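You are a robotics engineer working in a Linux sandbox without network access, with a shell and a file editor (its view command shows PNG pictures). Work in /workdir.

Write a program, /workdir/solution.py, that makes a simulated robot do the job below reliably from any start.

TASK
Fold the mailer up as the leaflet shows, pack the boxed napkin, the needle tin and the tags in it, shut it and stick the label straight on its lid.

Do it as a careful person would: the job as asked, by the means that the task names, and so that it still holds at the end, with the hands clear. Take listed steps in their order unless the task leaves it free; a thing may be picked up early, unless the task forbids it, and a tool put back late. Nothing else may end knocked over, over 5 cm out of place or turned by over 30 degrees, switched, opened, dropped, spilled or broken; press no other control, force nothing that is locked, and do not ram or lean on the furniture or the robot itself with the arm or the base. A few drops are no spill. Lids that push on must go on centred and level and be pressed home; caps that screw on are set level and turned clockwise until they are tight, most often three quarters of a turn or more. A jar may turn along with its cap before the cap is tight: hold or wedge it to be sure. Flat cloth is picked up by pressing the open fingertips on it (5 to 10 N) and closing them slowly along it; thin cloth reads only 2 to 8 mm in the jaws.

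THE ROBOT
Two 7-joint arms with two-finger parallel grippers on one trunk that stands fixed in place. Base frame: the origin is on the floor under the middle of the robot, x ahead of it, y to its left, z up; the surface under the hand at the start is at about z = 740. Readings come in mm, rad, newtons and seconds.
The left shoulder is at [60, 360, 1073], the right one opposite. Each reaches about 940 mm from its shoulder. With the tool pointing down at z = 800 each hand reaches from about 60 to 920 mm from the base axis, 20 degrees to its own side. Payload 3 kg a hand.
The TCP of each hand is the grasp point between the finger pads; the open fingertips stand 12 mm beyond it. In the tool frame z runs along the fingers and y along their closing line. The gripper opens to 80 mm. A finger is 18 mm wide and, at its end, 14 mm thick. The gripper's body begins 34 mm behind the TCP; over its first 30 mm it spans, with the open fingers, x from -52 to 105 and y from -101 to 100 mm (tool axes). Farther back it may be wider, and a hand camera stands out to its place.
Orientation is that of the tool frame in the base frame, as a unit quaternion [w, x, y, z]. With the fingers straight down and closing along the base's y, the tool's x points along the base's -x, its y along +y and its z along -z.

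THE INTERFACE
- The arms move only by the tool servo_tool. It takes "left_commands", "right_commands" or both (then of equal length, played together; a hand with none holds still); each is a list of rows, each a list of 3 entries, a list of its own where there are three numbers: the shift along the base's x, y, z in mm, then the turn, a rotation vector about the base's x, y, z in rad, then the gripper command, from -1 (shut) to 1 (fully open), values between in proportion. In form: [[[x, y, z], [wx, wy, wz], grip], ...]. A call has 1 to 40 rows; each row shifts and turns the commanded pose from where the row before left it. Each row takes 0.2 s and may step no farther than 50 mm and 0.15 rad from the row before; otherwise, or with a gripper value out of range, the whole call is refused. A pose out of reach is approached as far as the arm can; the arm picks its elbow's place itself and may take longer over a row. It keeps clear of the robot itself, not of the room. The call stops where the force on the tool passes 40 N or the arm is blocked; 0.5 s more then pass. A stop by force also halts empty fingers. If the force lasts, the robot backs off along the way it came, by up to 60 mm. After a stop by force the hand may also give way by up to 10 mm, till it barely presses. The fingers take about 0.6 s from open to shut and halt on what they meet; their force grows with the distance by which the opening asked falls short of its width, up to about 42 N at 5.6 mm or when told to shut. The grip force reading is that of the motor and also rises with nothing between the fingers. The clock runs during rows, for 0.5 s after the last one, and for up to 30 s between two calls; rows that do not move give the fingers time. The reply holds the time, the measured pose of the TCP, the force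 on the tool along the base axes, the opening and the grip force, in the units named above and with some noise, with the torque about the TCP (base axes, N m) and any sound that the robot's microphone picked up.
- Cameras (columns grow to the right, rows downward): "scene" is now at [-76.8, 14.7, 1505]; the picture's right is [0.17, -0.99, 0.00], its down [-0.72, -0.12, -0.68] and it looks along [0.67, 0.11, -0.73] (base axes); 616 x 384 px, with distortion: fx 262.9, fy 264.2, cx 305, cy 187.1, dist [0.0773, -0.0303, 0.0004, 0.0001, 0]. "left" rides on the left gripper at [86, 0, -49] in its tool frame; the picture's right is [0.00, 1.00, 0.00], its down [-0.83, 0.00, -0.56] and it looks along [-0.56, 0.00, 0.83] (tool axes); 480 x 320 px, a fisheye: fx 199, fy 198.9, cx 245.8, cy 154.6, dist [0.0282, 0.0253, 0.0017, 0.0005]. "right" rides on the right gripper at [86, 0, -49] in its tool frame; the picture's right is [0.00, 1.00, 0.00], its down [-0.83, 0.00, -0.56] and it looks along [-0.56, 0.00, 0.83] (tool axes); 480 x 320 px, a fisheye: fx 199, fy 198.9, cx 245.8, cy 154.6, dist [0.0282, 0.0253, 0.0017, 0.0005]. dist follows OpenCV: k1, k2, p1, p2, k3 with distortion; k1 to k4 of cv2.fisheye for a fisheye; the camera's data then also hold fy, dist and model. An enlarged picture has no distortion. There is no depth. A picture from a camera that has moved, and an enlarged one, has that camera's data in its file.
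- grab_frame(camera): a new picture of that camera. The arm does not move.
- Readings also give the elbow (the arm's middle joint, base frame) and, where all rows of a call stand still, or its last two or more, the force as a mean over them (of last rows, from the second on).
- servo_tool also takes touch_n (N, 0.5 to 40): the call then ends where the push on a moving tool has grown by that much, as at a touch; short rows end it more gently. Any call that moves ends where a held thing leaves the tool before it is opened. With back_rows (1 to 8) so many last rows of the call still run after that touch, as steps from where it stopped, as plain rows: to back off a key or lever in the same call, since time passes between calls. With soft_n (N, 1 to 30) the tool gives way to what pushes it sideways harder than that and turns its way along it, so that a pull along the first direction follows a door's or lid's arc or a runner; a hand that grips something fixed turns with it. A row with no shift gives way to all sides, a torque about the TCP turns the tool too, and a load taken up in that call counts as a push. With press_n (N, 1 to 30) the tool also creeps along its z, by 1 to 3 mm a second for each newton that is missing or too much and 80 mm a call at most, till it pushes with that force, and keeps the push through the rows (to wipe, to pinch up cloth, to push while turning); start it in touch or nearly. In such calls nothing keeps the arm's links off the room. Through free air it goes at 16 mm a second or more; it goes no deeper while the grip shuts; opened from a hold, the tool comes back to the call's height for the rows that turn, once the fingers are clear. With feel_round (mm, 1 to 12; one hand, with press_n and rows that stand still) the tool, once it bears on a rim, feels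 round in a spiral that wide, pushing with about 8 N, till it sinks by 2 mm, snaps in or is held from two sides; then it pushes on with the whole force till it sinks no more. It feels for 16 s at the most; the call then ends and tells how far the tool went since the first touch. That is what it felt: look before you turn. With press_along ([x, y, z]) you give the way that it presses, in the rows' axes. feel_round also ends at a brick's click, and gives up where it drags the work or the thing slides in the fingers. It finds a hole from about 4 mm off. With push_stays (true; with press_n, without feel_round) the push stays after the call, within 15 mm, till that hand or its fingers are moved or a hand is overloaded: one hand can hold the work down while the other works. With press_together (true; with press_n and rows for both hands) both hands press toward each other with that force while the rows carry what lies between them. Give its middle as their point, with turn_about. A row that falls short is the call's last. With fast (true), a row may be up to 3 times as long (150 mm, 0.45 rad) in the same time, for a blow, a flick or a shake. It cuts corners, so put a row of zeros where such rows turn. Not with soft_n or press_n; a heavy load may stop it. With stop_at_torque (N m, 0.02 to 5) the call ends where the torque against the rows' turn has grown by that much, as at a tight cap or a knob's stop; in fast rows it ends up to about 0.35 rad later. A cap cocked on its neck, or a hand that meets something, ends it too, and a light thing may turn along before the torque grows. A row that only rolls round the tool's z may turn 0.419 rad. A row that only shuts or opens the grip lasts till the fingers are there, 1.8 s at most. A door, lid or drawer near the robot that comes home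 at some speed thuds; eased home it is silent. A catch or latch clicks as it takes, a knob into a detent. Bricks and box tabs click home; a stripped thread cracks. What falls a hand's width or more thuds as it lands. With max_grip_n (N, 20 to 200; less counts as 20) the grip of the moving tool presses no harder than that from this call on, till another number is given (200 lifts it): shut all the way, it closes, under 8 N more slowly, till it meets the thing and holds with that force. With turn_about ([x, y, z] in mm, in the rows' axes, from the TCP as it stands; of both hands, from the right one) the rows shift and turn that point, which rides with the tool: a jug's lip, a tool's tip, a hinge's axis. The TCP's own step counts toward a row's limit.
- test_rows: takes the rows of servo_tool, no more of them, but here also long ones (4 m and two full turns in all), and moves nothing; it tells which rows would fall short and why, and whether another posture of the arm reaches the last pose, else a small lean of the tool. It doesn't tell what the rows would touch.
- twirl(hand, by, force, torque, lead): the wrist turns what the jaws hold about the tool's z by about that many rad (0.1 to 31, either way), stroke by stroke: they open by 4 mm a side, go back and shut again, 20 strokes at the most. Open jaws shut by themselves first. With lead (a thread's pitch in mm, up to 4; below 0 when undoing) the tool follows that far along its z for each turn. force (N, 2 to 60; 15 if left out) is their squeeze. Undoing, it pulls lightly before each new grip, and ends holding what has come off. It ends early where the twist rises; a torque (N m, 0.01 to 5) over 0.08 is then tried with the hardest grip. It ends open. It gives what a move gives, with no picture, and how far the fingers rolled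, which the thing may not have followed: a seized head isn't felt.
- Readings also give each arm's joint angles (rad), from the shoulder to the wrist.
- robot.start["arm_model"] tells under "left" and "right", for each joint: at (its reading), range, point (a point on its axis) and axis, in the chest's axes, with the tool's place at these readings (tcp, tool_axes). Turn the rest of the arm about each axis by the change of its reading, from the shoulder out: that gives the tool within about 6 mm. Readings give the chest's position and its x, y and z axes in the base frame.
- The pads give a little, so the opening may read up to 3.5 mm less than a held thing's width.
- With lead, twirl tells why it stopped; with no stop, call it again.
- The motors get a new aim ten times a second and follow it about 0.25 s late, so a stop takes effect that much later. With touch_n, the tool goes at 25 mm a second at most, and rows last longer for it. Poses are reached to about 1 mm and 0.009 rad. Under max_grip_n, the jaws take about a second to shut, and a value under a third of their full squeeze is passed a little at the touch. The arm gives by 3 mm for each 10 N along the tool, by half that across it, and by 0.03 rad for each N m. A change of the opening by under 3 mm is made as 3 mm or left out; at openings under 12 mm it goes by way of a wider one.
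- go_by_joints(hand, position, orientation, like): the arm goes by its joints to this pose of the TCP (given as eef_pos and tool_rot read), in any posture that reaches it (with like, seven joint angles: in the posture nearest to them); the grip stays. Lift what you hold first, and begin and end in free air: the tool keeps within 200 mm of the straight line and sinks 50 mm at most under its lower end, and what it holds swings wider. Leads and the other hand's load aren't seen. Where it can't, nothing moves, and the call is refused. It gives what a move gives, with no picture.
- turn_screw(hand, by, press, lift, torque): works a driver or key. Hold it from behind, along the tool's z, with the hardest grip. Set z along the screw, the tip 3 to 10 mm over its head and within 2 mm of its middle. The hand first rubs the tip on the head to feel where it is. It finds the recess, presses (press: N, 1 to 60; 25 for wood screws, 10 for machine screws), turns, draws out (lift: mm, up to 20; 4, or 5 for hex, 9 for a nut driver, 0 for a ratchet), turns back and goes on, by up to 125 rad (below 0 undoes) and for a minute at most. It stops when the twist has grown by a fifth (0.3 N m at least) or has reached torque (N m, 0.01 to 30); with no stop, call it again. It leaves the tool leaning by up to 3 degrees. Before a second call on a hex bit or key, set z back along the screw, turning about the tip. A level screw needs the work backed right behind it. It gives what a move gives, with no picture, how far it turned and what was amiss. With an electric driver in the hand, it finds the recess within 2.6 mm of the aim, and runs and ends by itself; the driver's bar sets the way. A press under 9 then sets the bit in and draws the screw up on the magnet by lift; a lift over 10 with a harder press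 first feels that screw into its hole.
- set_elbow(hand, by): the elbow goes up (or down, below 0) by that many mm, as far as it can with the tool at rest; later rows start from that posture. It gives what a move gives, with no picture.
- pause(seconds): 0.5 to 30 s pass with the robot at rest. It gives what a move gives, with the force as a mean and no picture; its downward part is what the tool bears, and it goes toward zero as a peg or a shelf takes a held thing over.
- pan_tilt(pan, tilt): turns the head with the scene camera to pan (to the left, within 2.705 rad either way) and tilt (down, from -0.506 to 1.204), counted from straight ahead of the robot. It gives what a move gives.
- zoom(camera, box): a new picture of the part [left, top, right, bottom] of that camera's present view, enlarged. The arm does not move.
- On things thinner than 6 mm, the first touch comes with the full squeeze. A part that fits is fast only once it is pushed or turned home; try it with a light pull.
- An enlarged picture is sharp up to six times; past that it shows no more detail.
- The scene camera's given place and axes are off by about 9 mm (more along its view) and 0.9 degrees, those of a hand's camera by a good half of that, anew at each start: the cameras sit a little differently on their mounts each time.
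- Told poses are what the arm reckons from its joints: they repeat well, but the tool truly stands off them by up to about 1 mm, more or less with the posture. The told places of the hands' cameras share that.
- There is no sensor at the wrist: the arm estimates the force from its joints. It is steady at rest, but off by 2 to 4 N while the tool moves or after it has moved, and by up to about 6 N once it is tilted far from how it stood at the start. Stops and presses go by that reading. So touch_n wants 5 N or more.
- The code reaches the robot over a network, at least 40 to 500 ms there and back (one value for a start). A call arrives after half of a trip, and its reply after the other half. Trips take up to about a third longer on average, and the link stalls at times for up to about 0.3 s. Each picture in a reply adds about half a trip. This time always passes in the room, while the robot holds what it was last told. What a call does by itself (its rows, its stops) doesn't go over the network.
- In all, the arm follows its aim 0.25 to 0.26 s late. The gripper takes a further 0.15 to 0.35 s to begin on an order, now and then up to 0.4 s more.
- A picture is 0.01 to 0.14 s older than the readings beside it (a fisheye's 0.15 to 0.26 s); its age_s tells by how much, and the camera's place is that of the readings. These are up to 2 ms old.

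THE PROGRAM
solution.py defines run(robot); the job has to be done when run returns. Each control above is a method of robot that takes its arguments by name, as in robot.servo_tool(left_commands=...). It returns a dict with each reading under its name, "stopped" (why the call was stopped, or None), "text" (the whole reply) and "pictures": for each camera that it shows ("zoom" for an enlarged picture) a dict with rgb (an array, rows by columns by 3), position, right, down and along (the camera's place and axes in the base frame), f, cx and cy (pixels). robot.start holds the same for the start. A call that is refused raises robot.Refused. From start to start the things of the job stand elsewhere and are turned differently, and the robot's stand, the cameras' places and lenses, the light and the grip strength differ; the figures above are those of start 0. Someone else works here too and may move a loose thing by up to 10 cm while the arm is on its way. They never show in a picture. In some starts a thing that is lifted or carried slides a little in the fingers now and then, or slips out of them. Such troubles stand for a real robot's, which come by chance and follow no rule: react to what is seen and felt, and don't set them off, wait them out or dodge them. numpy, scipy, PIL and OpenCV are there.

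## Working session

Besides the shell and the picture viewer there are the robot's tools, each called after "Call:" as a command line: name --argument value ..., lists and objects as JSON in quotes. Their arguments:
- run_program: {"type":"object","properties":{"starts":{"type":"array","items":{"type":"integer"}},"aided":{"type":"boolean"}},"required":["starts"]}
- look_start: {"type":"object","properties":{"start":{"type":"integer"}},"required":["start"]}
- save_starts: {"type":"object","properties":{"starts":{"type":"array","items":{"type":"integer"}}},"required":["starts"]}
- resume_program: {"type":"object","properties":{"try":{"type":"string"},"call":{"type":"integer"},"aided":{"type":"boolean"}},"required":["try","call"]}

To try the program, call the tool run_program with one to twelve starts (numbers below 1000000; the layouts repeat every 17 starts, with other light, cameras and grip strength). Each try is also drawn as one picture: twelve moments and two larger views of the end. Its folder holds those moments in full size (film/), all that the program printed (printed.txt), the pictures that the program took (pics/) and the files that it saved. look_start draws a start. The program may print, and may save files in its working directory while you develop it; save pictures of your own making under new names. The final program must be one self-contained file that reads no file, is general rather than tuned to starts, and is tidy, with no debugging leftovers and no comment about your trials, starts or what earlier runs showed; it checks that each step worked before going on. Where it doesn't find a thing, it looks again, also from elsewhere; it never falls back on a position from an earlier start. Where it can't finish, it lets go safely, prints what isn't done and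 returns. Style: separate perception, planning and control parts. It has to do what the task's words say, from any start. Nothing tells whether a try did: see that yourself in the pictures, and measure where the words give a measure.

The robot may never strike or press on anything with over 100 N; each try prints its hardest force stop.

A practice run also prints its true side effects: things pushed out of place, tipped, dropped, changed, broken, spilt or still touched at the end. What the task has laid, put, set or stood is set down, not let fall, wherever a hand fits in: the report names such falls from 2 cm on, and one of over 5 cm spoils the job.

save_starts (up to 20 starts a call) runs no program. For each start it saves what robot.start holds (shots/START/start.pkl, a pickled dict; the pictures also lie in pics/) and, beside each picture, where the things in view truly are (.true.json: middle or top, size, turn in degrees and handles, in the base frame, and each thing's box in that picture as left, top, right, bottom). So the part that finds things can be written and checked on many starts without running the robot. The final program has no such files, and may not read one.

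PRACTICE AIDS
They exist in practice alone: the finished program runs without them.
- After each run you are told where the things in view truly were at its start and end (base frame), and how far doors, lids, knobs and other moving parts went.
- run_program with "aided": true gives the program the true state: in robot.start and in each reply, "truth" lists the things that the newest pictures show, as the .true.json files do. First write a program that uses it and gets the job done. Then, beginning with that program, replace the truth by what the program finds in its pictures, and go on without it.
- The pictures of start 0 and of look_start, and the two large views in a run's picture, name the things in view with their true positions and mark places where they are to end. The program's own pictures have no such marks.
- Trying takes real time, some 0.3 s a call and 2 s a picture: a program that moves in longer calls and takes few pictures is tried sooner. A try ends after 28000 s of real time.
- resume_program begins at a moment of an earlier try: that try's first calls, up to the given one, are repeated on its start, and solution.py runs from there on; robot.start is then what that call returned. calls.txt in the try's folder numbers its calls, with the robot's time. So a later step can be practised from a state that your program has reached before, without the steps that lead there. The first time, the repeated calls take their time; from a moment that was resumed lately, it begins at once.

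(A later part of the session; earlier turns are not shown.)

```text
truly, at the end (base frame, mm): label middle [536.0, 187.0, 806.0], turned -89.0 degrees; label feeder middle [607.0, -266.0, 783.0], turned -175.0 degrees; order board middle [598.0, -171.0, 743.0], turned -175.0 degrees; mailer left wall top middle [530.0, 290.0, 807.0], turned to 84.7 degrees (shut 90.0, open 0.0); mailer left outer wall middle [530.0, 293.0, 774.0], turned to 89.6 degrees (shut 90.0, open 0.0); mailer left inner wall middle [530.0, 286.0, 775.0], turned to 94.6 degrees (shut 90.0, open 0.0); mailer lid middle [533.0, 205.0, 804.0], turned to 91.5 degrees (shut 90.0, open 0.0); mailer front wall middle [480.0, 203.0, 774.0], turned to 89.2 degrees (shut 90.0, open 0.0); mailer tuck flap middle [483.0, 203.0, 773.0], turned to 88.1 degrees (shut 90.0, open 0.0)
truly, parts that move: mailer front wall turns from 90 (shut) to 0 (open) degrees: 0 at the start, 0 to 153.2 on the way, 89.2 at the end; mailer left front ear turns from 90 (shut) to 0 (open) degrees: -0 at the start, -49.9 to 158 on the way, 89.5 at the end; mailer left outer wall turns from 90 (shut) to 0 (open) degrees: -0 at the start, -1.5 to 90.4 on the way, 89.6 at the end; mailer right front ear turns from 90 (shut) to 0 (open) degrees: -0 at the start, -49.9 to 160.5 on the way, 89.5 at the end; mailer back wall turns from 90 (shut) to 0 (open) degrees: -0 at the start, -0.2 to 148.5 on the way, 91.1 at the end; mailer right outer wall turns from 90 (shut) to 0 (open) degrees: -0 at the start, -0.6 to 90.5 on the way, 89.6 at the end; mailer left wall top turns from 90 (shut) to 0 (open) degrees: -0 at the start, -0.5 to 88.2 on the way, 84.7 at the end; mailer left back ear turns from 90 (shut) to 0 (open) degrees: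 0 at the start, -28.9 to 150.2 on the way, 89.5 at the end
The job is done.

start 75: the program ran to its end; ended at 1395 s after 789 calls; force stops 0; side effects: none; picture: runs/111_start75/film.png
truly, at the start (base frame, mm): mailer middle [623.0, 246.0, 741.0], turned -88.0 degrees; boxed napkin middle [746.0, -246.0, 754.0], turned -22.0 degrees; mailer inside top [627.0, 246.0, 743.0], turned -88.0 degrees; needle tin middle [669.0, -300.0, 754.0], turned -29.0 degrees; tags middle [757.0, -339.0, 754.0], turned -20.0 degrees; label middle [784.0, -159.0, 821.0], turned -24.0 degrees; mailer right front ear middle [545.0, 135.0, 741.0], turned to -0.0 degrees (shut 90.0, open 0.0); mailer front wall middle [539.0, 242.0, 741.0], turned to 0.0 degrees (shut 90.0, open 0.0); mailer right outer wall middle [628.0, 125.0, 741.0], turned to -0.0 degrees (shut 90.0, open 0.0); order board middle [764.0, -205.0, 743.0], turned -24.0 degrees; mailer right wall top middle [629.0, 89.0, 741.0], turned to -0.0 degrees (shut 90.0, open 0.0); mailer right inner wall middle [631.0, 54.0, 741.0], turned to -0.0 degrees (shut 90.0, open 0.0); label feeder middle [802.0, -117.0, 783.0], turned -24.0 degrees; mailer left front ear middle [536.0, 350.0, 741.0], turned to -0.0 degrees (shut 90.0, open 0.0); mailer right back ear middle [710.0, 141.0, 741.0], turned to 0.0 degrees (shut 90.0, open 0.0); mailer back wall middle [707.0, 249.0, 741.0], turned to -0.0 degrees (shut 90.0, open 0.0)
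truly, at the end (base frame, mm): mailer middle [523.0, 213.0, 741.0], turned -89.0 degrees; label middle [523.0, 192.0, 806.0], turned -89.0 degrees; mailer left wall top middle [522.0, 299.0, 807.0], turned to 77.7 degrees (shut 90.0, open 0.0); mailer left outer wall middle [522.0, 302.0, 774.0], turned to 89.7 degrees (shut 90.0, open 0.0); mailer left inner wall middle [522.0, 295.0, 776.0], turned to 101.5 degrees (shut 90.0, open 0.0); mailer lid middle [524.0, 213.0, 804.0], turned to 91.5 degrees (shut 90.0, open 0.0); mailer front wall middle [472.0, 213.0, 774.0], turned to 89.2 degrees (shut 90.0, open 0.0); mailer tuck flap middle [475.0, 213.0, 773.0], turned to 88.1 degrees (shut 90.0, open 0.0)
truly, parts that move: mailer right front ear turns from 90 (shut) to 0 (open) degrees: -0 at the start, -45.1 to 164.9 on the way, 89.5 at the end; mailer front wall turns from 90 (shut) to 0 (open) degrees: 0 at the start, -0.1 to 152.1 on the way, 89.2 at the end; mailer right outer wall turns from 90 (shut) to 0 (open) degrees: -0 at the start, -1.4 to 90.5 on the way, 89.6 at the end; mailer right wall top turns from 90 (shut) to 0 (open) degrees: -0 at the start, -1.4 to 90.9 on the way, 87.8 at the end; mailer right inner wall turns from 90 (shut) to 0 (open) degrees: -0 at the start, -28.8 to 154.5 on the way, 91.5 at the end; mailer left front ear turns from 90 (shut) to 0 (open) degrees: -0 at the start, -45.1 to 156.5 on the way, 89.5 at the end; mailer right back ear turns from 90 (shut) to 0 (open) degrees: 0 at the start, -13.3 to 148.7 on the way, 89.5 at the end; mailer back wall turns from 90 (shut) to 0 (open) degrees: -0 at the start, -0.2 to 147.8 on the way, 91.2 at the end
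The job is done.

start 76: the program ran to its end; ended at 1611 s after 836 calls; force stops 2, the hardest at 40 N; side effects: none; picture: runs/111_start76/film.png
truly, at the start (base frame, mm): mailer middle [631.0, 234.0, 741.0], turned -37.0 degrees; boxed napkin middle [682.0, -138.0, 754.0], turned 99.0 degrees; mailer inside top [633.0, 237.0, 743.0], turned -37.0 degrees; needle tin middle [768.0, -176.0, 754.0], turned 92.0 degrees; tags middle [756.0, -81.0, 754.0], turned 101.0 degrees; label middle [588.0, -150.0, 821.0], turned 97.0 degrees; label feeder middle [542.0, -155.0, 783.0], turned 97.0 degrees; mailer left outer wall middle [535.0, 308.0, 741.0], turned to -0.0 degrees (shut 90.0, open 0.0); mailer left wall top middle [506.0, 329.0, 741.0], turned to -0.0 degrees (shut 90.0, open 0.0); mailer left inner wall middle [479.0, 351.0, 741.0], turned to -0.0 degrees (shut 90.0, open 0.0); mailer left front ear middle [495.0, 234.0, 741.0], turned to -0.0 degrees (shut 90.0, open 0.0); mailer left back ear middle [596.0, 365.0, 741.0], turned to 0.0 degrees (shut 90.0, open 0.0); order board middle [638.0, -144.0, 743.0], turned 97.0 degrees; mailer front wall middle [580.0, 168.0, 741.0], turned to 0.0 degrees (shut 90.0, open 0.0); mailer back wall middle [682.0, 301.0, 741.0], turned to -0.0 degrees (shut 90.0, open 0.0); mailer left lid wing middle [652.0, 427.0, 741.0], turned to 0.0 degrees (shut 90.0, open 0.0)
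truly, at the end (base frame, mm): mailer middle [541.0, 200.0, 741.0], turned -70.0 degrees; label middle [547.0, 179.0, 806.0], turned -71.0 degrees; label feeder middle [542.0, -155.0, 783.0], turned 97.0 degrees; mailer left wall top middle [512.0, 280.0, 807.0], turned to 78.7 degrees (shut 90.0, open 0.0); mailer left outer wall middle [511.0, 283.0, 774.0], turned to 89.7 degrees (shut 90.0, open 0.0); mailer left inner wall middle [514.0, 277.0, 776.0], turned to 100.5 degrees (shut 90.0, open 0.0); mailer left lid wing middle [518.0, 271.0, 781.0], turned to 95.9 degrees (shut 90.0, open 0.0); order board middle [638.0, -144.0, 743.0], turned 97.0 degrees; mailer lid middle [541.0, 200.0, 804.0], turned to 91.5 degrees (shut 90.0, open 0.0)
truly, parts that move: mailer left outer wall turns from 90 (shut) to 0 (open) degrees: -0 at the start, -1.2 to 90.4 on the way, 89.7 at the end; mailer left wall top turns from 90 (shut) to 0 (open) degrees: -0 at the start, -0.4 to 81.2 on the way, 78.7 at the end; mailer left inner wall turns from 90 (shut) to 0 (open) degrees: -0 at the start, -25 to 154.4 on the way, 100.5 at the end; mailer left front ear turns from 90 (shut) to 0 (open) degrees: -0 at the start, -48.5 to 156.9 on the way, 89.5 at the end; mailer left back ear turns from 90 (shut) to 0 (open) degrees: 0 at the start, -27.9 to 149.3 on the way, 89.5 at the end; mailer front wall turns from 90 (shut) to 0 (open) degrees: 0 at the start, 0 to 152.8 on the way, 89.2 at the end; mailer back wall turns from 90 (shut) to 0 (open) degrees: -0 at the start, -0.2 to 148.3 on the way, 91.2 at the end; mailer left lid wing turns from 90 (shut) to 0 (open) degrees: 0 at the start, 0 to 169.4 on the way, 95.9 at the end
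Trying to pack the boxed napkin: the fingers do not hold the boxed napkin.
The job is done.

start 77: the program ran to its end; ended at 1503 s after 897 calls; force stops 1, the hardest at 40 N; side effects: none; picture: runs/111_start77/film.png
truly, at the start (base frame, mm): mailer middle [664.0, 215.0, 741.0], turned -65.0 degrees; boxed napkin middle [817.0, -197.0, 754.0], turned 78.0 degrees; mailer inside top [667.0, 217.0, 743.0], turned -65.0 degrees; needle tin middle [884.0, -262.0, 754.0], turned 71.0 degrees; tags middle [906.0, -169.0, 754.0], turned 80.0 degrees; label middle [724.0, -175.0, 821.0], turned 76.0 degrees; label feeder middle [680.0, -164.0, 783.0], turned 76.0 degrees; mailer left front ear middle [543.0, 277.0, 741.0], turned to -0.0 degrees (shut 90.0, open 0.0); mailer front wall middle [588.0, 179.0, 741.0], turned to 0.0 degrees (shut 90.0, open 0.0); mailer left outer wall middle [612.0, 325.0, 741.0], turned to -0.0 degrees (shut 90.0, open 0.0); mailer left wall top middle [596.0, 357.0, 741.0], turned to -0.0 degrees (shut 90.0, open 0.0); mailer left inner wall middle [581.0, 389.0, 741.0], turned to -0.0 degrees (shut 90.0, open 0.0); order board middle [773.0, -186.0, 743.0], turned 76.0 degrees; mailer left back ear middle [692.0, 348.0, 741.0], turned to 0.0 degrees (shut 90.0, open 0.0); mailer right front ear middle [635.0, 83.0, 741.0], turned to -0.0 degrees (shut 90.0, open 0.0); mailer back wall middle [740.0, 251.0, 741.0], turned to -0.0 degrees (shut 90.0, open 0.0)
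truly, at the end (base frame, mm): mailer middle [575.0, 207.0, 741.0], turned -60.0 degrees; mailer inside top [579.0, 209.0, 743.0], turned -60.0 degrees; label middle [584.0, 190.0, 806.0], turned -63.0 degrees; mailer left wall top middle [533.0, 281.0, 807.0], turned to 85.9 degrees (shut 90.0, open 0.0); label feeder middle [681.0, -164.0, 783.0], turned 77.0 degrees; mailer left outer wall middle [531.0, 284.0, 774.0], turned to 89.6 degrees (shut 90.0, open 0.0); mailer left inner wall middle [535.0, 278.0, 775.0], turned to 93.4 degrees (shut 90.0, open 0.0); mailer left lid wing middle [540.0, 273.0, 781.0], turned to 96.5 degrees (shut 90.0, open 0.0); mailer left front ear middle [508.0, 267.0, 773.0], turned to 89.4 degrees (shut 90.0, open 0.0); mailer lid middle [576.0, 208.0, 804.0], turned to 91.5 degrees (shut 90.0, open 0.0)
truly, parts that move: mailer left front ear turns from 90 (shut) to 0 (open) degrees: -0 at the start, -50 to 159.4 on the way, 89.4 at the end; mailer front wall turns from 90 (shut) to 0 (open) degrees: 0 at the start, -0.1 to 153.6 on the way, 89.2 at the end; mailer left outer wall turns from 90 (shut) to 0 (open) degrees: -0 at the start, -4.3 to 90.5 on the way, 89.6 at the end; mailer left wall top turns from 90 (shut) to 0 (open) degrees: -0 at the start, -1 to 90 on the way, 85.9 at the end; mailer left inner wall turns from 90 (shut) to 0 (open) degrees: -0 at the start, -27.3 to 154.4 on the way, 93.4 at the end; mailer left back ear turns from 90 (shut) to 0 (open) degrees: 0 at the start, -57.8 to 154 on the way, 89.5 at the end; mailer right front ear turns from 90 (shut) to 0 (open) degrees: -0 at the start, -50 to 158.2 on the way, 89.5 at the end; mailer back wall turns from 90 (shut) to 0 (open) degrees: -0 at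 the start, -0.3 to 156.1 on the way, 91.2 at the end
The job is done.

start 78: the program ran to its end; ended at 1611 s after 808 calls; force stops 0; side effects: none; picture: runs/111_start78/film.png
truly, at the start (base frame, mm): mailer middle [453.0, 136.0, 741.0], turned -86.0 degrees; boxed napkin middle [512.0, -239.0, 754.0], turned -173.0 degrees; mailer inside top [457.0, 136.0, 743.0], turned -86.0 degrees; needle tin middle [553.0, -155.0, 754.0], turned -180.0 degrees; tags middle [457.0, -163.0, 754.0], turned -171.0 degrees; label middle [521.0, -334.0, 821.0], turned -175.0 degrees; label feeder middle [525.0, -379.0, 783.0], turned -175.0 degrees; order board middle [516.0, -283.0, 743.0], turned -175.0 degrees; mailer leaflet middle [847.0, 45.0, 873.0], turned -104.0 degrees; mailer tuck flap middle [698.0, 155.0, 741.0], turned to -0.0 degrees (shut 90.0, open 0.0); mailer lid middle [619.0, 149.0, 741.0], turned to -0.0 degrees (shut 90.0, open 0.0); mailer right lid wing middle [626.0, 48.0, 741.0], turned to 0.0 degrees (shut 90.0, open 0.0); mailer left lid wing middle [611.0, 249.0, 741.0], turned to 0.0 degrees (shut 90.0, open 0.0); mailer back wall middle [537.0, 142.0, 741.0], turned to -0.0 degrees (shut 90.0, open 0.0); mailer right back ear middle [544.0, 35.0, 741.0], turned to 0.0 degrees (shut 90.0, open 0.0); mailer left back ear middle [527.0, 250.0, 741.0], turned to 0.0 degrees (shut 90.0, open 0.0)
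truly, at the end (base frame, mm): label middle [467.0, 198.0, 806.0], turned -89.0 degrees; label feeder middle [525.0, -379.0, 783.0], turned -175.0 degrees; order board middle [516.0, -283.0, 743.0], turned -175.0 degrees; mailer left wall top middle [467.0, 302.0, 807.0], turned to 86.0 degrees (shut 90.0, open 0.0); mailer left outer wall middle [467.0, 305.0, 774.0], turned to 89.6 degrees (shut 90.0, open 0.0); mailer left inner wall middle [467.0, 298.0, 775.0], turned to 93.3 degrees (shut 90.0, open 0.0); mailer lid middle [468.0, 217.0, 804.0], turned to 91.5 degrees (shut 90.0, open 0.0); teal stitched napkin middle [686.0, 702.0, 741.0], its own corners [[818.0, 581.0, 741.0], [809.0, 825.0, 742.0], [562.0, 818.0, 741.0], [571.0, 575.0, 743.0]], 100% lying open; mailer front wall middle [416.0, 216.0, 774.0], turned to 89.2 degrees (shut 90.0, open 0.0); mailer tuck flap middle [419.0, 216.0, 773.0], turned to 88.1 degrees (shut 90.0, open 0.0); mailer back wall middle [518.0, 217.0, 774.0], turned to 91.2 degrees (shut 90.0, open 0.0)
truly, parts that move: mailer tuck flap turns from 90 (shut) to 0 (open) degrees: -0 at the start, -0 to 115 on the way, 88.1 at the end; mailer lid turns from 90 (shut) to 0 (open) degrees: -0 at the start, -140 to 91.5 on the way, 91.5 at the end; mailer right lid wing turns from 90 (shut) to 0 (open) degrees: 0 at the start, 0 to 172 on the way, 95 at the end; mailer left lid wing turns from 90 (shut) to 0 (open) degrees: 0 at the start, 0 to 169.6 on the way, 96.1 at the end; mailer back wall turns from 90 (shut) to 0 (open) degrees: -0 at the start, -0.1 to 149.1 on the way, 91.2 at the end; mailer right back ear turns from 90 (shut) to 0 (open) degrees: 0 at the start, -15.6 to 154.8 on the way, 89.5 at the end; mailer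 left back ear turns from 90 (shut) to 0 (open) degrees: 0 at the start, -31.5 to 150.2 on the way, 89.5 at the end; mailer left inner wall turns from 90 (shut) to 0 (open) degrees: -0 at the start, -27.7 to 154.3 on the way, 93.3 at the end
Trying to pack the needle tin: a swing was stopped: stopped (right hand): the held thing left the tool; the commanded pose is now the measured one.
The job is done.

start 79: the program ran to its end; ended at 1511 s after 774 calls; force stops 0; side effects: none; picture: runs/111_start79/film.png
truly, at the start (base frame, mm): mailer middle [543.0, 85.0, 741.0], turned -59.0 degrees; boxed napkin middle [559.0, -288.0, 754.0], turned -88.0 degrees; mailer inside top [546.0, 87.0, 743.0], turned -59.0 degrees; needle tin middle [479.0, -240.0, 754.0], turned -95.0 degrees; tags middle [479.0, -336.0, 754.0], turned -86.0 degrees; label middle [654.0, -288.0, 821.0], turned -90.0 degrees; mailer front wall middle [471.0, 42.0, 741.0], turned to 0.0 degrees (shut 90.0, open 0.0); mailer left front ear middle [417.0, 135.0, 741.0], turned to -0.0 degrees (shut 90.0, open 0.0); mailer left outer wall middle [481.0, 189.0, 741.0], turned to -0.0 degrees (shut 90.0, open 0.0); mailer right front ear middle [528.0, -50.0, 741.0], turned to -0.0 degrees (shut 90.0, open 0.0); mailer back wall middle [615.0, 129.0, 741.0], turned to -0.0 degrees (shut 90.0, open 0.0); mailer left wall top middle [462.0, 220.0, 741.0], turned to -0.0 degrees (shut 90.0, open 0.0); mailer right outer wall middle [605.0, -19.0, 741.0], turned to -0.0 degrees (shut 90.0, open 0.0); mailer left back ear middle [558.0, 220.0, 741.0], turned to 0.0 degrees (shut 90.0, open 0.0); mailer left inner wall middle [444.0, 250.0, 741.0], turned to -0.0 degrees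 (shut 90.0, open 0.0); mailer right wall top middle [624.0, -49.0, 741.0], turned to -0.0 degrees (shut 90.0, open 0.0)
truly, at the end (base frame, mm): mailer middle [525.0, 212.0, 741.0], turned -89.0 degrees; label middle [526.0, 191.0, 806.0], turned -90.0 degrees; order board middle [604.0, -288.0, 743.0], turned -90.0 degrees; mailer left wall top middle [524.0, 297.0, 806.0], turned to 90.6 degrees (shut 90.0, open 0.0); label feeder middle [700.0, -288.0, 783.0], turned -90.0 degrees; mailer left outer wall middle [524.0, 301.0, 774.0], turned to 89.6 degrees (shut 90.0, open 0.0); mailer left inner wall middle [524.0, 293.0, 775.0], turned to 88.8 degrees (shut 90.0, open 0.0); mailer lid middle [526.0, 212.0, 804.0], turned to 91.5 degrees (shut 90.0, open 0.0); mailer front wall middle [473.0, 211.0, 774.0], turned to 89.2 degrees (shut 90.0, open 0.0); mailer tuck flap middle [476.0, 212.0, 773.0], turned to 88.1 degrees (shut 90.0, open 0.0)
truly, parts that move: mailer front wall turns from 90 (shut) to 0 (open) degrees: 0 at the start, 0 to 152.2 on the way, 89.2 at the end; mailer left front ear turns from 90 (shut) to 0 (open) degrees: -0 at the start, -46.4 to 157.1 on the way, 89.4 at the end; mailer left outer wall turns from 90 (shut) to 0 (open) degrees: -0 at the start, -1.3 to 90.4 on the way, 89.6 at the end; mailer right front ear turns from 90 (shut) to 0 (open) degrees: -0 at the start, -46.4 to 164.4 on the way, 89.6 at the end; mailer back wall turns from 90 (shut) to 0 (open) degrees: -0 at the start, -0.1 to 148.4 on the way, 91.2 at the end; mailer left wall top turns from 90 (shut) to 0 (open) degrees: -0 at the start, -0.3 to 93.4 on the way, 90.6 at the end; mailer right outer wall turns from 90 (shut) to 0 (open) degrees: -0 at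 the start, -0.7 to 90.5 on the way, 89.6 at the end; mailer left back ear turns from 90 (shut) to 0 (open) degrees: 0 at the start, -28.4 to 150.3 on the way, 89.5 at the end
The job is done.
```

View /workdir/runs/111_start69/film.png

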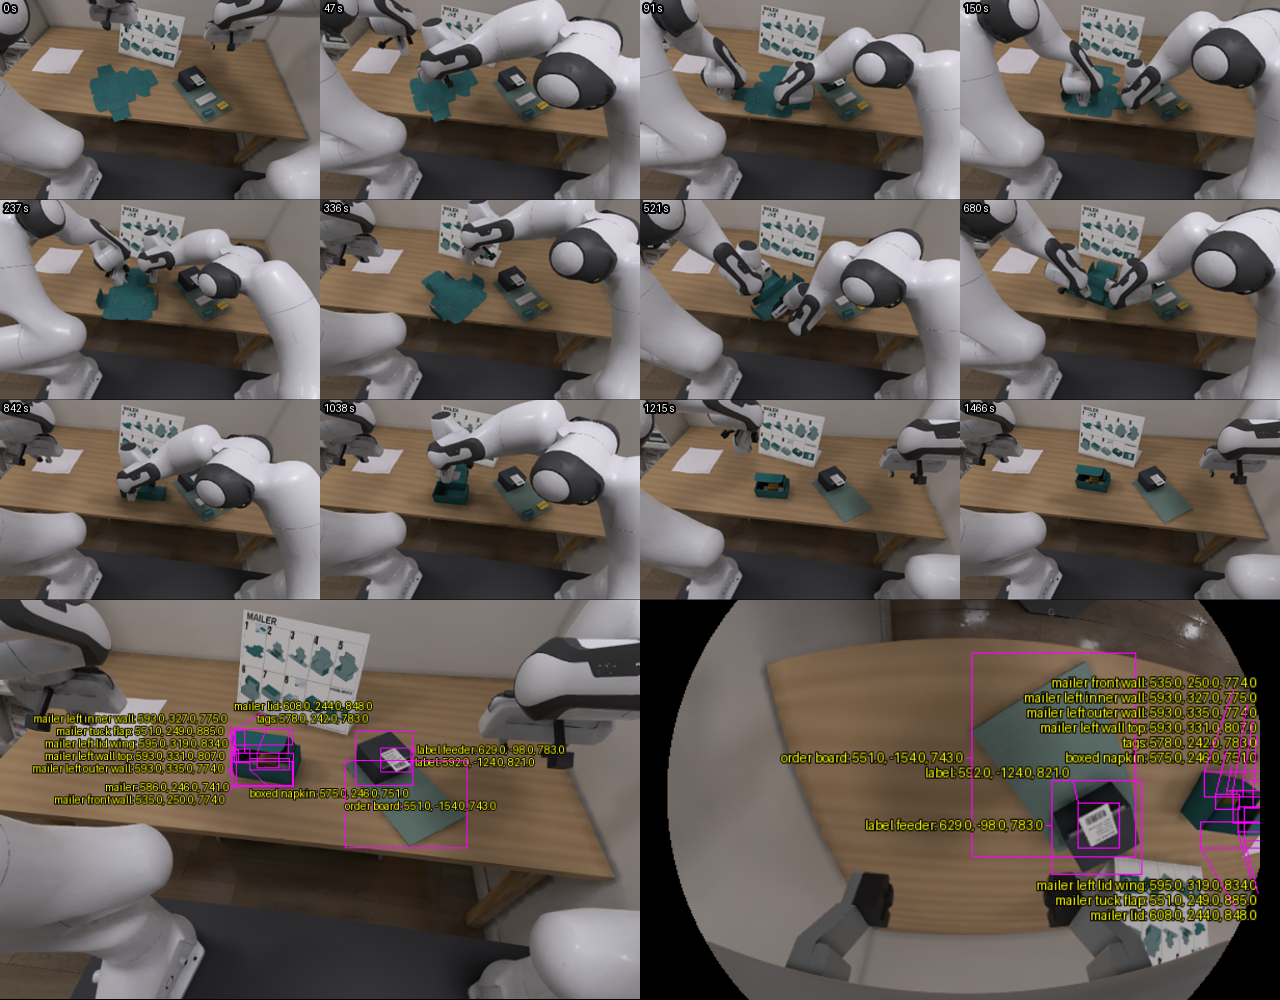

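```bash
cd /workdir; ls runs/111_start69 runs/111_start69/film; ls runs/111_start69/pics | tail -40; wc -l runs/111_start69/calls.txt; tail -130 runs/111_start69/calls.txt | cut -c1-170
```

```text
runs/111_start69:
calls.txt
film
film.png
pics
printed.txt
solution.py

runs/111_start69/film:
00_0s.png
01_47s.png
02_91s.png
03_150s.png
04_237s.png
05_336s.png
06_521s.png
07_680s.png
08_842s.png
09_1038s.png
10_1215s.png
11_1466s.png
800_right.json
800_right.png
821_zoom.json
821_zoom.png
825_left.json
825_left.png
828_zoom.json
828_zoom.png
832_left.json
832_left.png
837_left.json
837_left.png
838_right.json
838_right.png
841_left.json
841_left.png
842_right.json
842_right.png
843_zoom.json
843_zoom.png
864_zoom.json
864_zoom.png
868_left.json
868_left.png
871_zoom.json
871_zoom.png
875_left.json
875_left.png
880_left.json
880_left.png
881_right.json
881_right.png
884_left.json
884_left.png
885_right.json
885_right.png
906_zoom.json
906_zoom.png
910_left.json
910_left.png
850 runs/111_start69/calls.txt
721 1206.9 s go_by_joints
722 1207.7 s servo_tool
723 1208.8 s pause
724 1208.8 s grab_frame
725 1210.8 s servo_tool
726 1213.1 s go_by_joints
727 1213.2 s zoom
728 1215.3 s go_by_joints
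729 1216.1 s servo_tool
730 1217.2 s pause
731 1217.3 s grab_frame
732 1220.2 s go_by_joints
733 1223.2 s go_by_joints
734 1224.4 s servo_tool
735 1225.5 s pause
736 1225.6 s grab_frame
737 1225.7 s grab_frame
738 1227.3 s servo_tool
739 1228.3 s pause
740 1228.4 s grab_frame
741 1228.6 s grab_frame
742 1230.0 s servo_tool
743 1231.0 s servo_tool
744 1232.9 s servo_tool
745 1234.5 s servo_tool
746 1238.3 s servo_tool
747 1246.9 s servo_tool
748 1247.9 s servo_tool
749 1251.5 s servo_tool
750 1260.1 s servo_tool
751 1265.7 s servo_tool
752 1269.9 s servo_tool
753 1272.3 s servo_tool
754 1275.9 s pause
755 1278.5 s servo_tool
756 1280.7 s servo_tool
757 1282.4 s servo_tool
758 1283.4 s servo_tool
759 1286.6 s go_by_joints
760 1288.7 s go_by_joints
761 1288.8 s zoom
762 1290.9 s go_by_joints
763 1291.7 s servo_tool
764 1292.8 s pause
765 1292.9 s grab_frame
766 1294.9 s servo_tool
767 1297.1 s go_by_joints
768 1297.2 s zoom
769 1299.4 s go_by_joints
770 1300.2 s servo_tool
771 1301.3 s pause
772 1301.4 s grab_frame
773 1304.5 s go_by_joints
774 1307.4 s go_by_joints
775 1308.4 s servo_tool
776 1309.5 s pause
777 1309.6 s grab_frame
778 1309.7 s grab_frame
779 1311.3 s servo_tool
780 1312.4 s pause
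781 1312.5 s grab_frame
782 1312.7 s grab_frame
783 1312.9 s zoom
784 1314.3 s servo_tool
785 1315.3 s servo_tool
786 1317.3 s servo_tool
787 1318.9 s servo_tool
788 1322.7 s servo_tool
789 1331.3 s servo_tool
790 1332.3 s servo_tool
791 1335.9 s servo_tool
792 1344.5 s servo_tool
793 1350.0 s servo_tool
794 1354.2 s servo_tool
795 1356.6 s servo_tool
796 1360.2 s pause
797 1362.8 s servo_tool
798 1365.0 s servo_tool
799 1366.8 s servo_tool
800 1368.0 s servo_tool
801 1370.9 s go_by_joints
802 1373.0 s go_by_joints
803 1373.1 s zoom
804 1375.4 s go_by_joints
805 1376.2 s servo_tool
806 1377.3 s pause
807 1377.4 s grab_frame
808 1379.3 s servo_tool
809 1381.6 s go_by_joints
810 1381.7 s zoom
811 1384.1 s go_by_joints
812 1384.9 s servo_tool
813 1386.0 s pause
814 1386.1 s grab_frame
815 1389.2 s go_by_joints
816 1392.0 s go_by_joints
817 1393.0 s servo_tool
818 1394.1 s pause
819 1394.2 s grab_frame
820 1394.3 s grab_frame
821 1395.9 s servo_tool
822 1397.0 s pause
823 1397.1 s grab_frame
824 1397.2 s grab_frame
825 1398.6 s servo_tool
826 1399.6 s servo_tool
827 1401.5 s servo_tool
828 1403.2 s servo_tool
829 1406.9 s servo_tool
830 1415.5 s servo_tool
831 1416.5 s servo_tool
832 1420.1 s servo_tool
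833 1428.7 s servo_tool
834 1434.3 s servo_tool
835 1438.5 s servo_tool
836 1440.9 s servo_tool
837 1444.5 s pause
838 1447.1 s servo_tool
839 1449.4 s servo_tool
840 1451.2 s servo_tool
841 1452.2 s servo_tool
842 1455.2 s go_by_joints
843 1457.4 s go_by_joints
844 1457.5 s zoom
845 1459.9 s go_by_joints
846 1460.7 s servo_tool
847 1461.8 s pause
848 1461.9 s grab_frame
849 1463.8 s servo_tool
850 1466.2 s go_by_joints
```

```bash
cd /workdir && sed -n 660,722p runs/111_start69/calls.txt | awk '{printf "%s %s %s | ", $1,$2,$4}'; echo; ls runs/111_start69/pics/*.png | xargs -n1 basename | tail -52 | tr '\n' ' '; cat dev.py; grep -n "LID_\|WALL_HOLD\|def on_lid\|def beside_wing" src/p4_moves.py
```

```text
660 1097.5 go_by_joints | 661 1098.7 servo_tool | 662 1099.8 pause | 663 1099.9 grab_frame | 664 1102.0 go_by_joints | 665 1103.2 servo_tool | 666 1104.2 pause | 667 1104.3 grab_frame | 668 1106.2 servo_tool | 669 1107.3 pause | 670 1107.4 grab_frame | 671 1108.8 servo_tool | 672 1110.8 servo_tool | 673 1112.8 servo_tool | 674 1116.0 go_by_joints | 675 1116.8 servo_tool | 676 1117.8 pause | 677 1117.9 grab_frame | 678 1118.2 zoom | 679 1119.5 servo_tool | 680 1120.6 pause | 681 1120.7 grab_frame | 682 1121.0 zoom | 683 1122.3 servo_tool | 684 1124.4 servo_tool | 685 1125.8 servo_tool | 686 1127.6 servo_tool | 687 1129.4 servo_tool | 688 1130.2 servo_tool | 689 1131.2 pause | 690 1131.3 grab_frame | 691 1135.0 go_by_joints | 692 1137.9 go_by_joints | 693 1140.1 servo_tool | 694 1141.2 pause | 695 1141.3 grab_frame | 696 1141.5 grab_frame | 697 1143.0 servo_tool | 698 1144.1 pause | 699 1144.2 grab_frame | 700 1144.3 grab_frame | 701 1145.7 servo_tool | 702 1146.7 servo_tool | 703 1148.7 servo_tool | 704 1150.3 servo_tool | 705 1154.1 servo_tool | 706 1162.7 servo_tool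 | 707 1163.7 servo_tool | 708 1167.3 servo_tool | 709 1175.9 servo_tool | 710 1181.5 servo_tool | 711 1185.8 servo_tool | 712 1188.2 servo_tool | 713 1191.8 pause | 714 1194.4 servo_tool | 715 1196.6 servo_tool | 716 1198.4 servo_tool | 717 1199.5 servo_tool | 718 1202.5 go_by_joints | 719 1204.6 go_by_joints | 720 1204.7 zoom | 721 1206.9 go_by_joints | 722 1207.7 servo_tool | 
656_right.png 660_right.png 663_right.png 671_right.png 674_right.png 677_right.png 686_right.png 690_right.png 694_right.png 697_right.png 704_right.png 707_right.png 716_right.png 720_right.png 724_right.png 727_right.png 734_right.png 735_zoom.png 738_right.png 739_zoom.png 747_right.png 752_left.png 753_right.png 756_left.png 757_right.png 778_zoom.png 782_left.png 785_zoom.png 790_left.png 795_left.png 796_right.png 799_left.png 800_right.png 821_zoom.png 825_left.png 828_zoom.png 832_left.png 837_left.png 838_right.png 841_left.png 842_right.png 843_zoom.png 864_zoom.png 868_left.png 871_zoom.png 875_left.png 880_left.png 881_right.png 884_left.png 885_right.png 906_zoom.png 910_left.png import resource, pickle, os, sys, traceback, json, time
np.set_printoptions(precision=1, suppress=True, linewidth=200)
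CFG=json.load(open('/workdir/cfg.json'))
NAMES={'front':'mailer front wall','back':'mailer back wall','lid':'mailer lid','tuck':'mailer tuck flap'}
for s_ in HANDS:
    for a_,b_ in (('outer','outer wall'),('top','wall top'),('inner','inner wall'),('front ear','front ear'),('back ear','back ear'),('wing','lid wing')): NAMES[f'{s_} {a_}']=f'mailer {s_} {b_}'
SHORT=lambda n:''.join(w[0] for w in n.split()) if ' ' in n else n[0].upper()
T={}; FRESH=set(); LOG=open('log.txt','w'); PICS=open('pics.pkl','wb')
def log(*a): print(*a,file=LOG,flush=True)
def both(*a): print(*a,flush=True); log(*a)
def I(v): return '('+','.join('%d'%round(x) for x in v)+')'
def caller():
    for f in traceback.extract_stack()[::-1][2:]:
        if f.filename.endswith('solution.py') and f.name not in('go','grip','_play','call','_creep','rise','views','pause','<listcomp>','swing'): return f'{f.name}:{f.lineno}'
    return 'exp'
def angles(all_=False): return ' '.join(f"{SHORT(k)}{T[n]['now']:.{int(k in('front','back') and 86<T[n]['now']<93)}f}" for k,n in NAMES.items() if n in T and (all_ or not B or len(B[0].fixed)<12 or k in('lid','tuck','left wing','right wing')) and (all_ or n in FRESH) and abs(T[n]['now'])>1.5)
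_call=Motion.call
def call(self,control,**kw):
    r=_call(self,control,**kw)
    if 'pictures' in r and r['pictures']: pickle.dump((control,kw,r['pictures'],r.get('truth'),r.get('time')),PICS)
    if r.get('truth') is not None: FRESH.clear()
    for t in r.get('truth') or []: T[t['name']]=t; FRESH.add(t['name'])
    if control=='go_by_joints': log('  swing',caller(),kw['hand'][0],'t%.0f'%r['time'],I(kw['position']),np.array(r[kw['hand']+'_joint angles']))
    if control not in('grab_frame','zoom'):
        extra=[l[:150] for l in r['text'].split('\n') if not l.startswith(('time','left_','right_','chest','head pan','left joints allow','right joints allow','stops so far'))]
        if extra: log('   !',caller(),extra)
        if r['stopped']: log('   STOP',caller(),r['stopped'][:70])
    return r
Motion.call=call
_go=Motion.go
def go(self,moves,*a,**k):
    try: return _go(self,moves,*a,**k)
    finally: log(f"  {caller():22s} t{self.state['time']:.0f}",*[f"{h[0]} at{I(self.where(h))} lag{I((self.measured(h).position-self.aims[h].position)@self.frame.axes)} F{I(self.force(h))} w{self.width(h):.0f}" for h in moves],'|',angles()+(things(B[0]) if B else ''))
B=[]
Motion.go=go
_fit=fit_mailer
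def fit_mailer(views,frame,folds,loose=None,**k):
    s=_fit(views,frame,folds,loose,**k); e=''
    if 'mailer' in T: m=T['mailer']; e='err%s yaw%.1f'%(s.frame.to_local(m['centre'])[:2],wrap(m['yaw']-s.frame.yaw))+('' if 'mailer' in FRESH else '(old)')
    log('  SEE',caller(),len(views),I(s.frame),'sup',s.support,'mis %.2f'%s.misfit,e,' '.join(f"{SHORT(n)}{s.folds[n]:.0f}/{T[NAMES[n]]['now']:.0f}" for n in loose or {} if NAMES[n] in FRESH))
    return s
_fb=find_block
def find_block(views,name,block,*a,**k):
    t0=time.time(); b,sc=_fb(views,name,block,*a,**k); e=''
    if name in T: m=T[name]; e='err%s yaw%.1f z%.0f'%(b.frame.to_local(m['centre'])[:2],wrap(m['yaw']-b.frame.yaw,180),m['centre'][2]-740)+('' if name in FRESH else '(old)')
    log('  FIND',caller(),name,I(b.frame),'score %.2f'%sc,e,'%.1fs'%(time.time()-t0)); return b,sc
def things(b):
    out=''
    for n in (*ITEMS,'label'):
        if n in T and b.mailer:
            m=T[n]; p=b.mailer.to_local(m['centre'])
            if np.hypot(*p[:2])<160: out+=f" {n[-6:]}{I(p)}y{wrap(m['yaw']-T['mailer']['yaw'],180):.1f}"+(f"t{m['tilt']:.0f}" if m.get('tilt',0)>2 else '')
    return out
def key(st): return '/workdir/state/n_%.1f_%.0f_%.0f.pkl'%(st['time'],*[np.sum(st[h+'_eef_pos'])/3 for h in HANDS])
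SAVED=('mailer','folds','seen_folds','things')
def save(b,name):
    b.motion.pause(0.5); room=b.planner.room.__dict__
    plain=lambda v:('B',tuple(v.frame),*v[1:]) if isinstance(v,Block) else ('F',*v) if isinstance(v,Frame) else {k:plain(x) for k,x in v.items()} if isinstance(v,dict) else v
    pickle.dump((name,{k:plain(v) for k,v in b.__dict__.items() if k not in('motion','eyes','planner','source')},room,{k:(c.gains,c.errors) for k,c in b.eyes.cameras.items()},b.eyes.scene.picture,{h:tuple(p) for h,p in b.motion.aims.items()},T),open(key(b.motion.state),'wb'))
def nearest(st):
    import glob
    me=np.array([st['time'],*[np.sum(st[h+'_eef_pos'])/3 for h in HANDS]])
    def d(f): return np.abs((np.array([float(v) for v in os.path.basename(f)[2:-4].split('_')[:3]])-me)*(0.15,1,1)).sum()
    f=min(glob.glob('/workdir/state/n_*.pkl'),key=d); log('state',f,d(f)); return f
def load(robot):
    name,d,room,cams,scene,aims,t=pickle.load(open(nearest(robot.start),'rb')); T.update(t)
    rich=lambda v:Block(Frame(*v[1]),*v[2:]) if isinstance(v,tuple) and v[:1]==('B',) else Frame(*v[1:]) if isinstance(v,tuple) and v[:1]==('F',) else {k:rich(x) for k,x in v.items()} if isinstance(v,dict) else v
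    robot.start['pictures']={k:scene for k in cams}; robot.start.setdefault('arm_model',pickle.load(open('/workdir/shots/0/start.pkl','rb'))['arm_model'])
    b=Bench(robot); b.__dict__.update({k:rich(v) for k,v in d.items()}); R=Room.__new__(Room); R.__dict__.update(room); b.planner=Planner(b.motion.arms,R,b.things)
    if name=='right_side' and not b.fixed:
        L=['front','back']+[f'{h} {p}' for h in HANDS for p in ('outer','top','inner','front ear','back ear')]; b.folds.update(dict.fromkeys(L,89.5)); b.fixed.update(L)
    for k,c in b.eyes.cameras.items(): c.gains,c.errors=cams[k]
    b.eyes.scene=View(b.eyes.cameras['scene'],scene); b.motion.aims={h:Pose(*p) for h,p in aims.items()}; b.motion.frame=b.mailer
    return b,name
_T=Trouble.__init__
def tinit(self,*a):
    _T(self,*a); log('  TROUBLE',a,[f'{f.name}:{f.lineno}' for f in traceback.extract_stack()[:-1] if f.filename.endswith('solution.py')][-6:],angles(True))
Trouble.__init__=tinit
_lk=Bench.likeliest
def lk(self,views,st):
    r=_lk(self,views,st); sc=[int(agreement(views,self.mailer,{**self.folds,**a})) for a in st]
    log('  LIKE',caller(),*st[0],list(st[r].values()),'true',*['%.0f'%T.get(NAMES[p],{}).get('now',-999) for p in st[0]],{'/'.join(map(str,a.values())):v-max(sc) for a,v in zip(st,sc)}); return r
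Bench.likeliest=lk
def run(robot):
    b,done=load(robot) if robot.start['time']>0 else (Bench(robot),None)
    if CFG.get('exp') and robot.start['time']>0:
        B.append(b); b.motion.aims={h:b.motion.measured(h).opened(b.motion.width(h)) for h in HANDS}; b.motion.call('zoom',camera='scene',box=[150,100,450,300])
        m=T['mailer']; b.mailer=b.motion.frame=Frame(*m['centre'][:2],m['yaw'])
        try: exec(open('/workdir/'+CFG['exp']).read(),{**globals(),'b':b,'motion':b.motion,'bench':b})
        except Trouble as e: both('trouble',e)
        b.eyes.enlarged(b.mailer.to_base((0,40,30)),200); both('end',angles(True),things(b)); return
    B.append(b); S=steps(b); names=[s.action.__name__ for s in S]; t0=time.time(); line=[]
    try:
        for step in [S[names.index(n)] for n in CFG.get('pre',[]) if done]+S[names.index(done)+1 if done else 0:]:
            n=step.action.__name__; log('==== begin',n)
            if not perform(b,step,CFG.get('attempts',4)): both('FAILED',n); break
            save(b,n); log('==',n,'t%.1f'%b.motion.state['time'],'r%.0f'%(time.time()-t0),'m%d'%(resource.getrusage(0).ru_maxrss//1024),I(b.mailer),angles(),things(b))
            if n==CFG.get('stop'): break
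        if n!=CFG.get('stop'): leave(b)
    finally:
        if b.mailer: b.eyes.enlarged(b.mailer.to_base((0,40,30)),200); both('end r%.0f'%(time.time()-t0),angles(True),things(b))
        pickle.dump({k:(c.gains,c.errors) for k,c in b.eyes.cameras.items()},PICS); PICS.flush()
179:LID_STAGES = stages("lid", 90, 65, 40, 10, -30, -88)
286:def beside_wing(hand, lid, gap):
293:def on_lid(z):
298:LID_LIFTING = [round_lid(angle, radius, -1) for angle, radius in ((16, 150), (18, 125), (23, 106))]
299:LID_FOLDING = [round_lid(angle, np.interp(angle, (23, 90, 140), (106, 104, 103)), np.interp(angle, (75, 125), (-1, 1)))
301:LID_RETURN = [round_lid(angle, 105, 1) for angle in (150, 135, 120, 105)] + [round_lid(105, 150, 1)]
302:LID_TUCKING = [round_lid(angle, radius, 1, lean) for angle, radius, lean in (
305:WALL_HOLD = touching((89.7, 0, 68), tool(90, 35), 66.0, (-1, 0, TIP[2]))
359:LABEL_PLACE = np.array([20.0, 1.5, LID_TOP])
434:    return [touching((x, y, LID_TOP + z), tool(), 0.0) for y in (30, 15, 0, -15, -30) for x in (-12, 12)
470:    poses = [("left", pose) for pose in (LID_LIFTING[0], LID_TUCKING[-2], on_lid(63))]
472:    poses += [("right", WALL_HOLD), ("right", touching((20, 0, 24), tool(90), 55))]
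```

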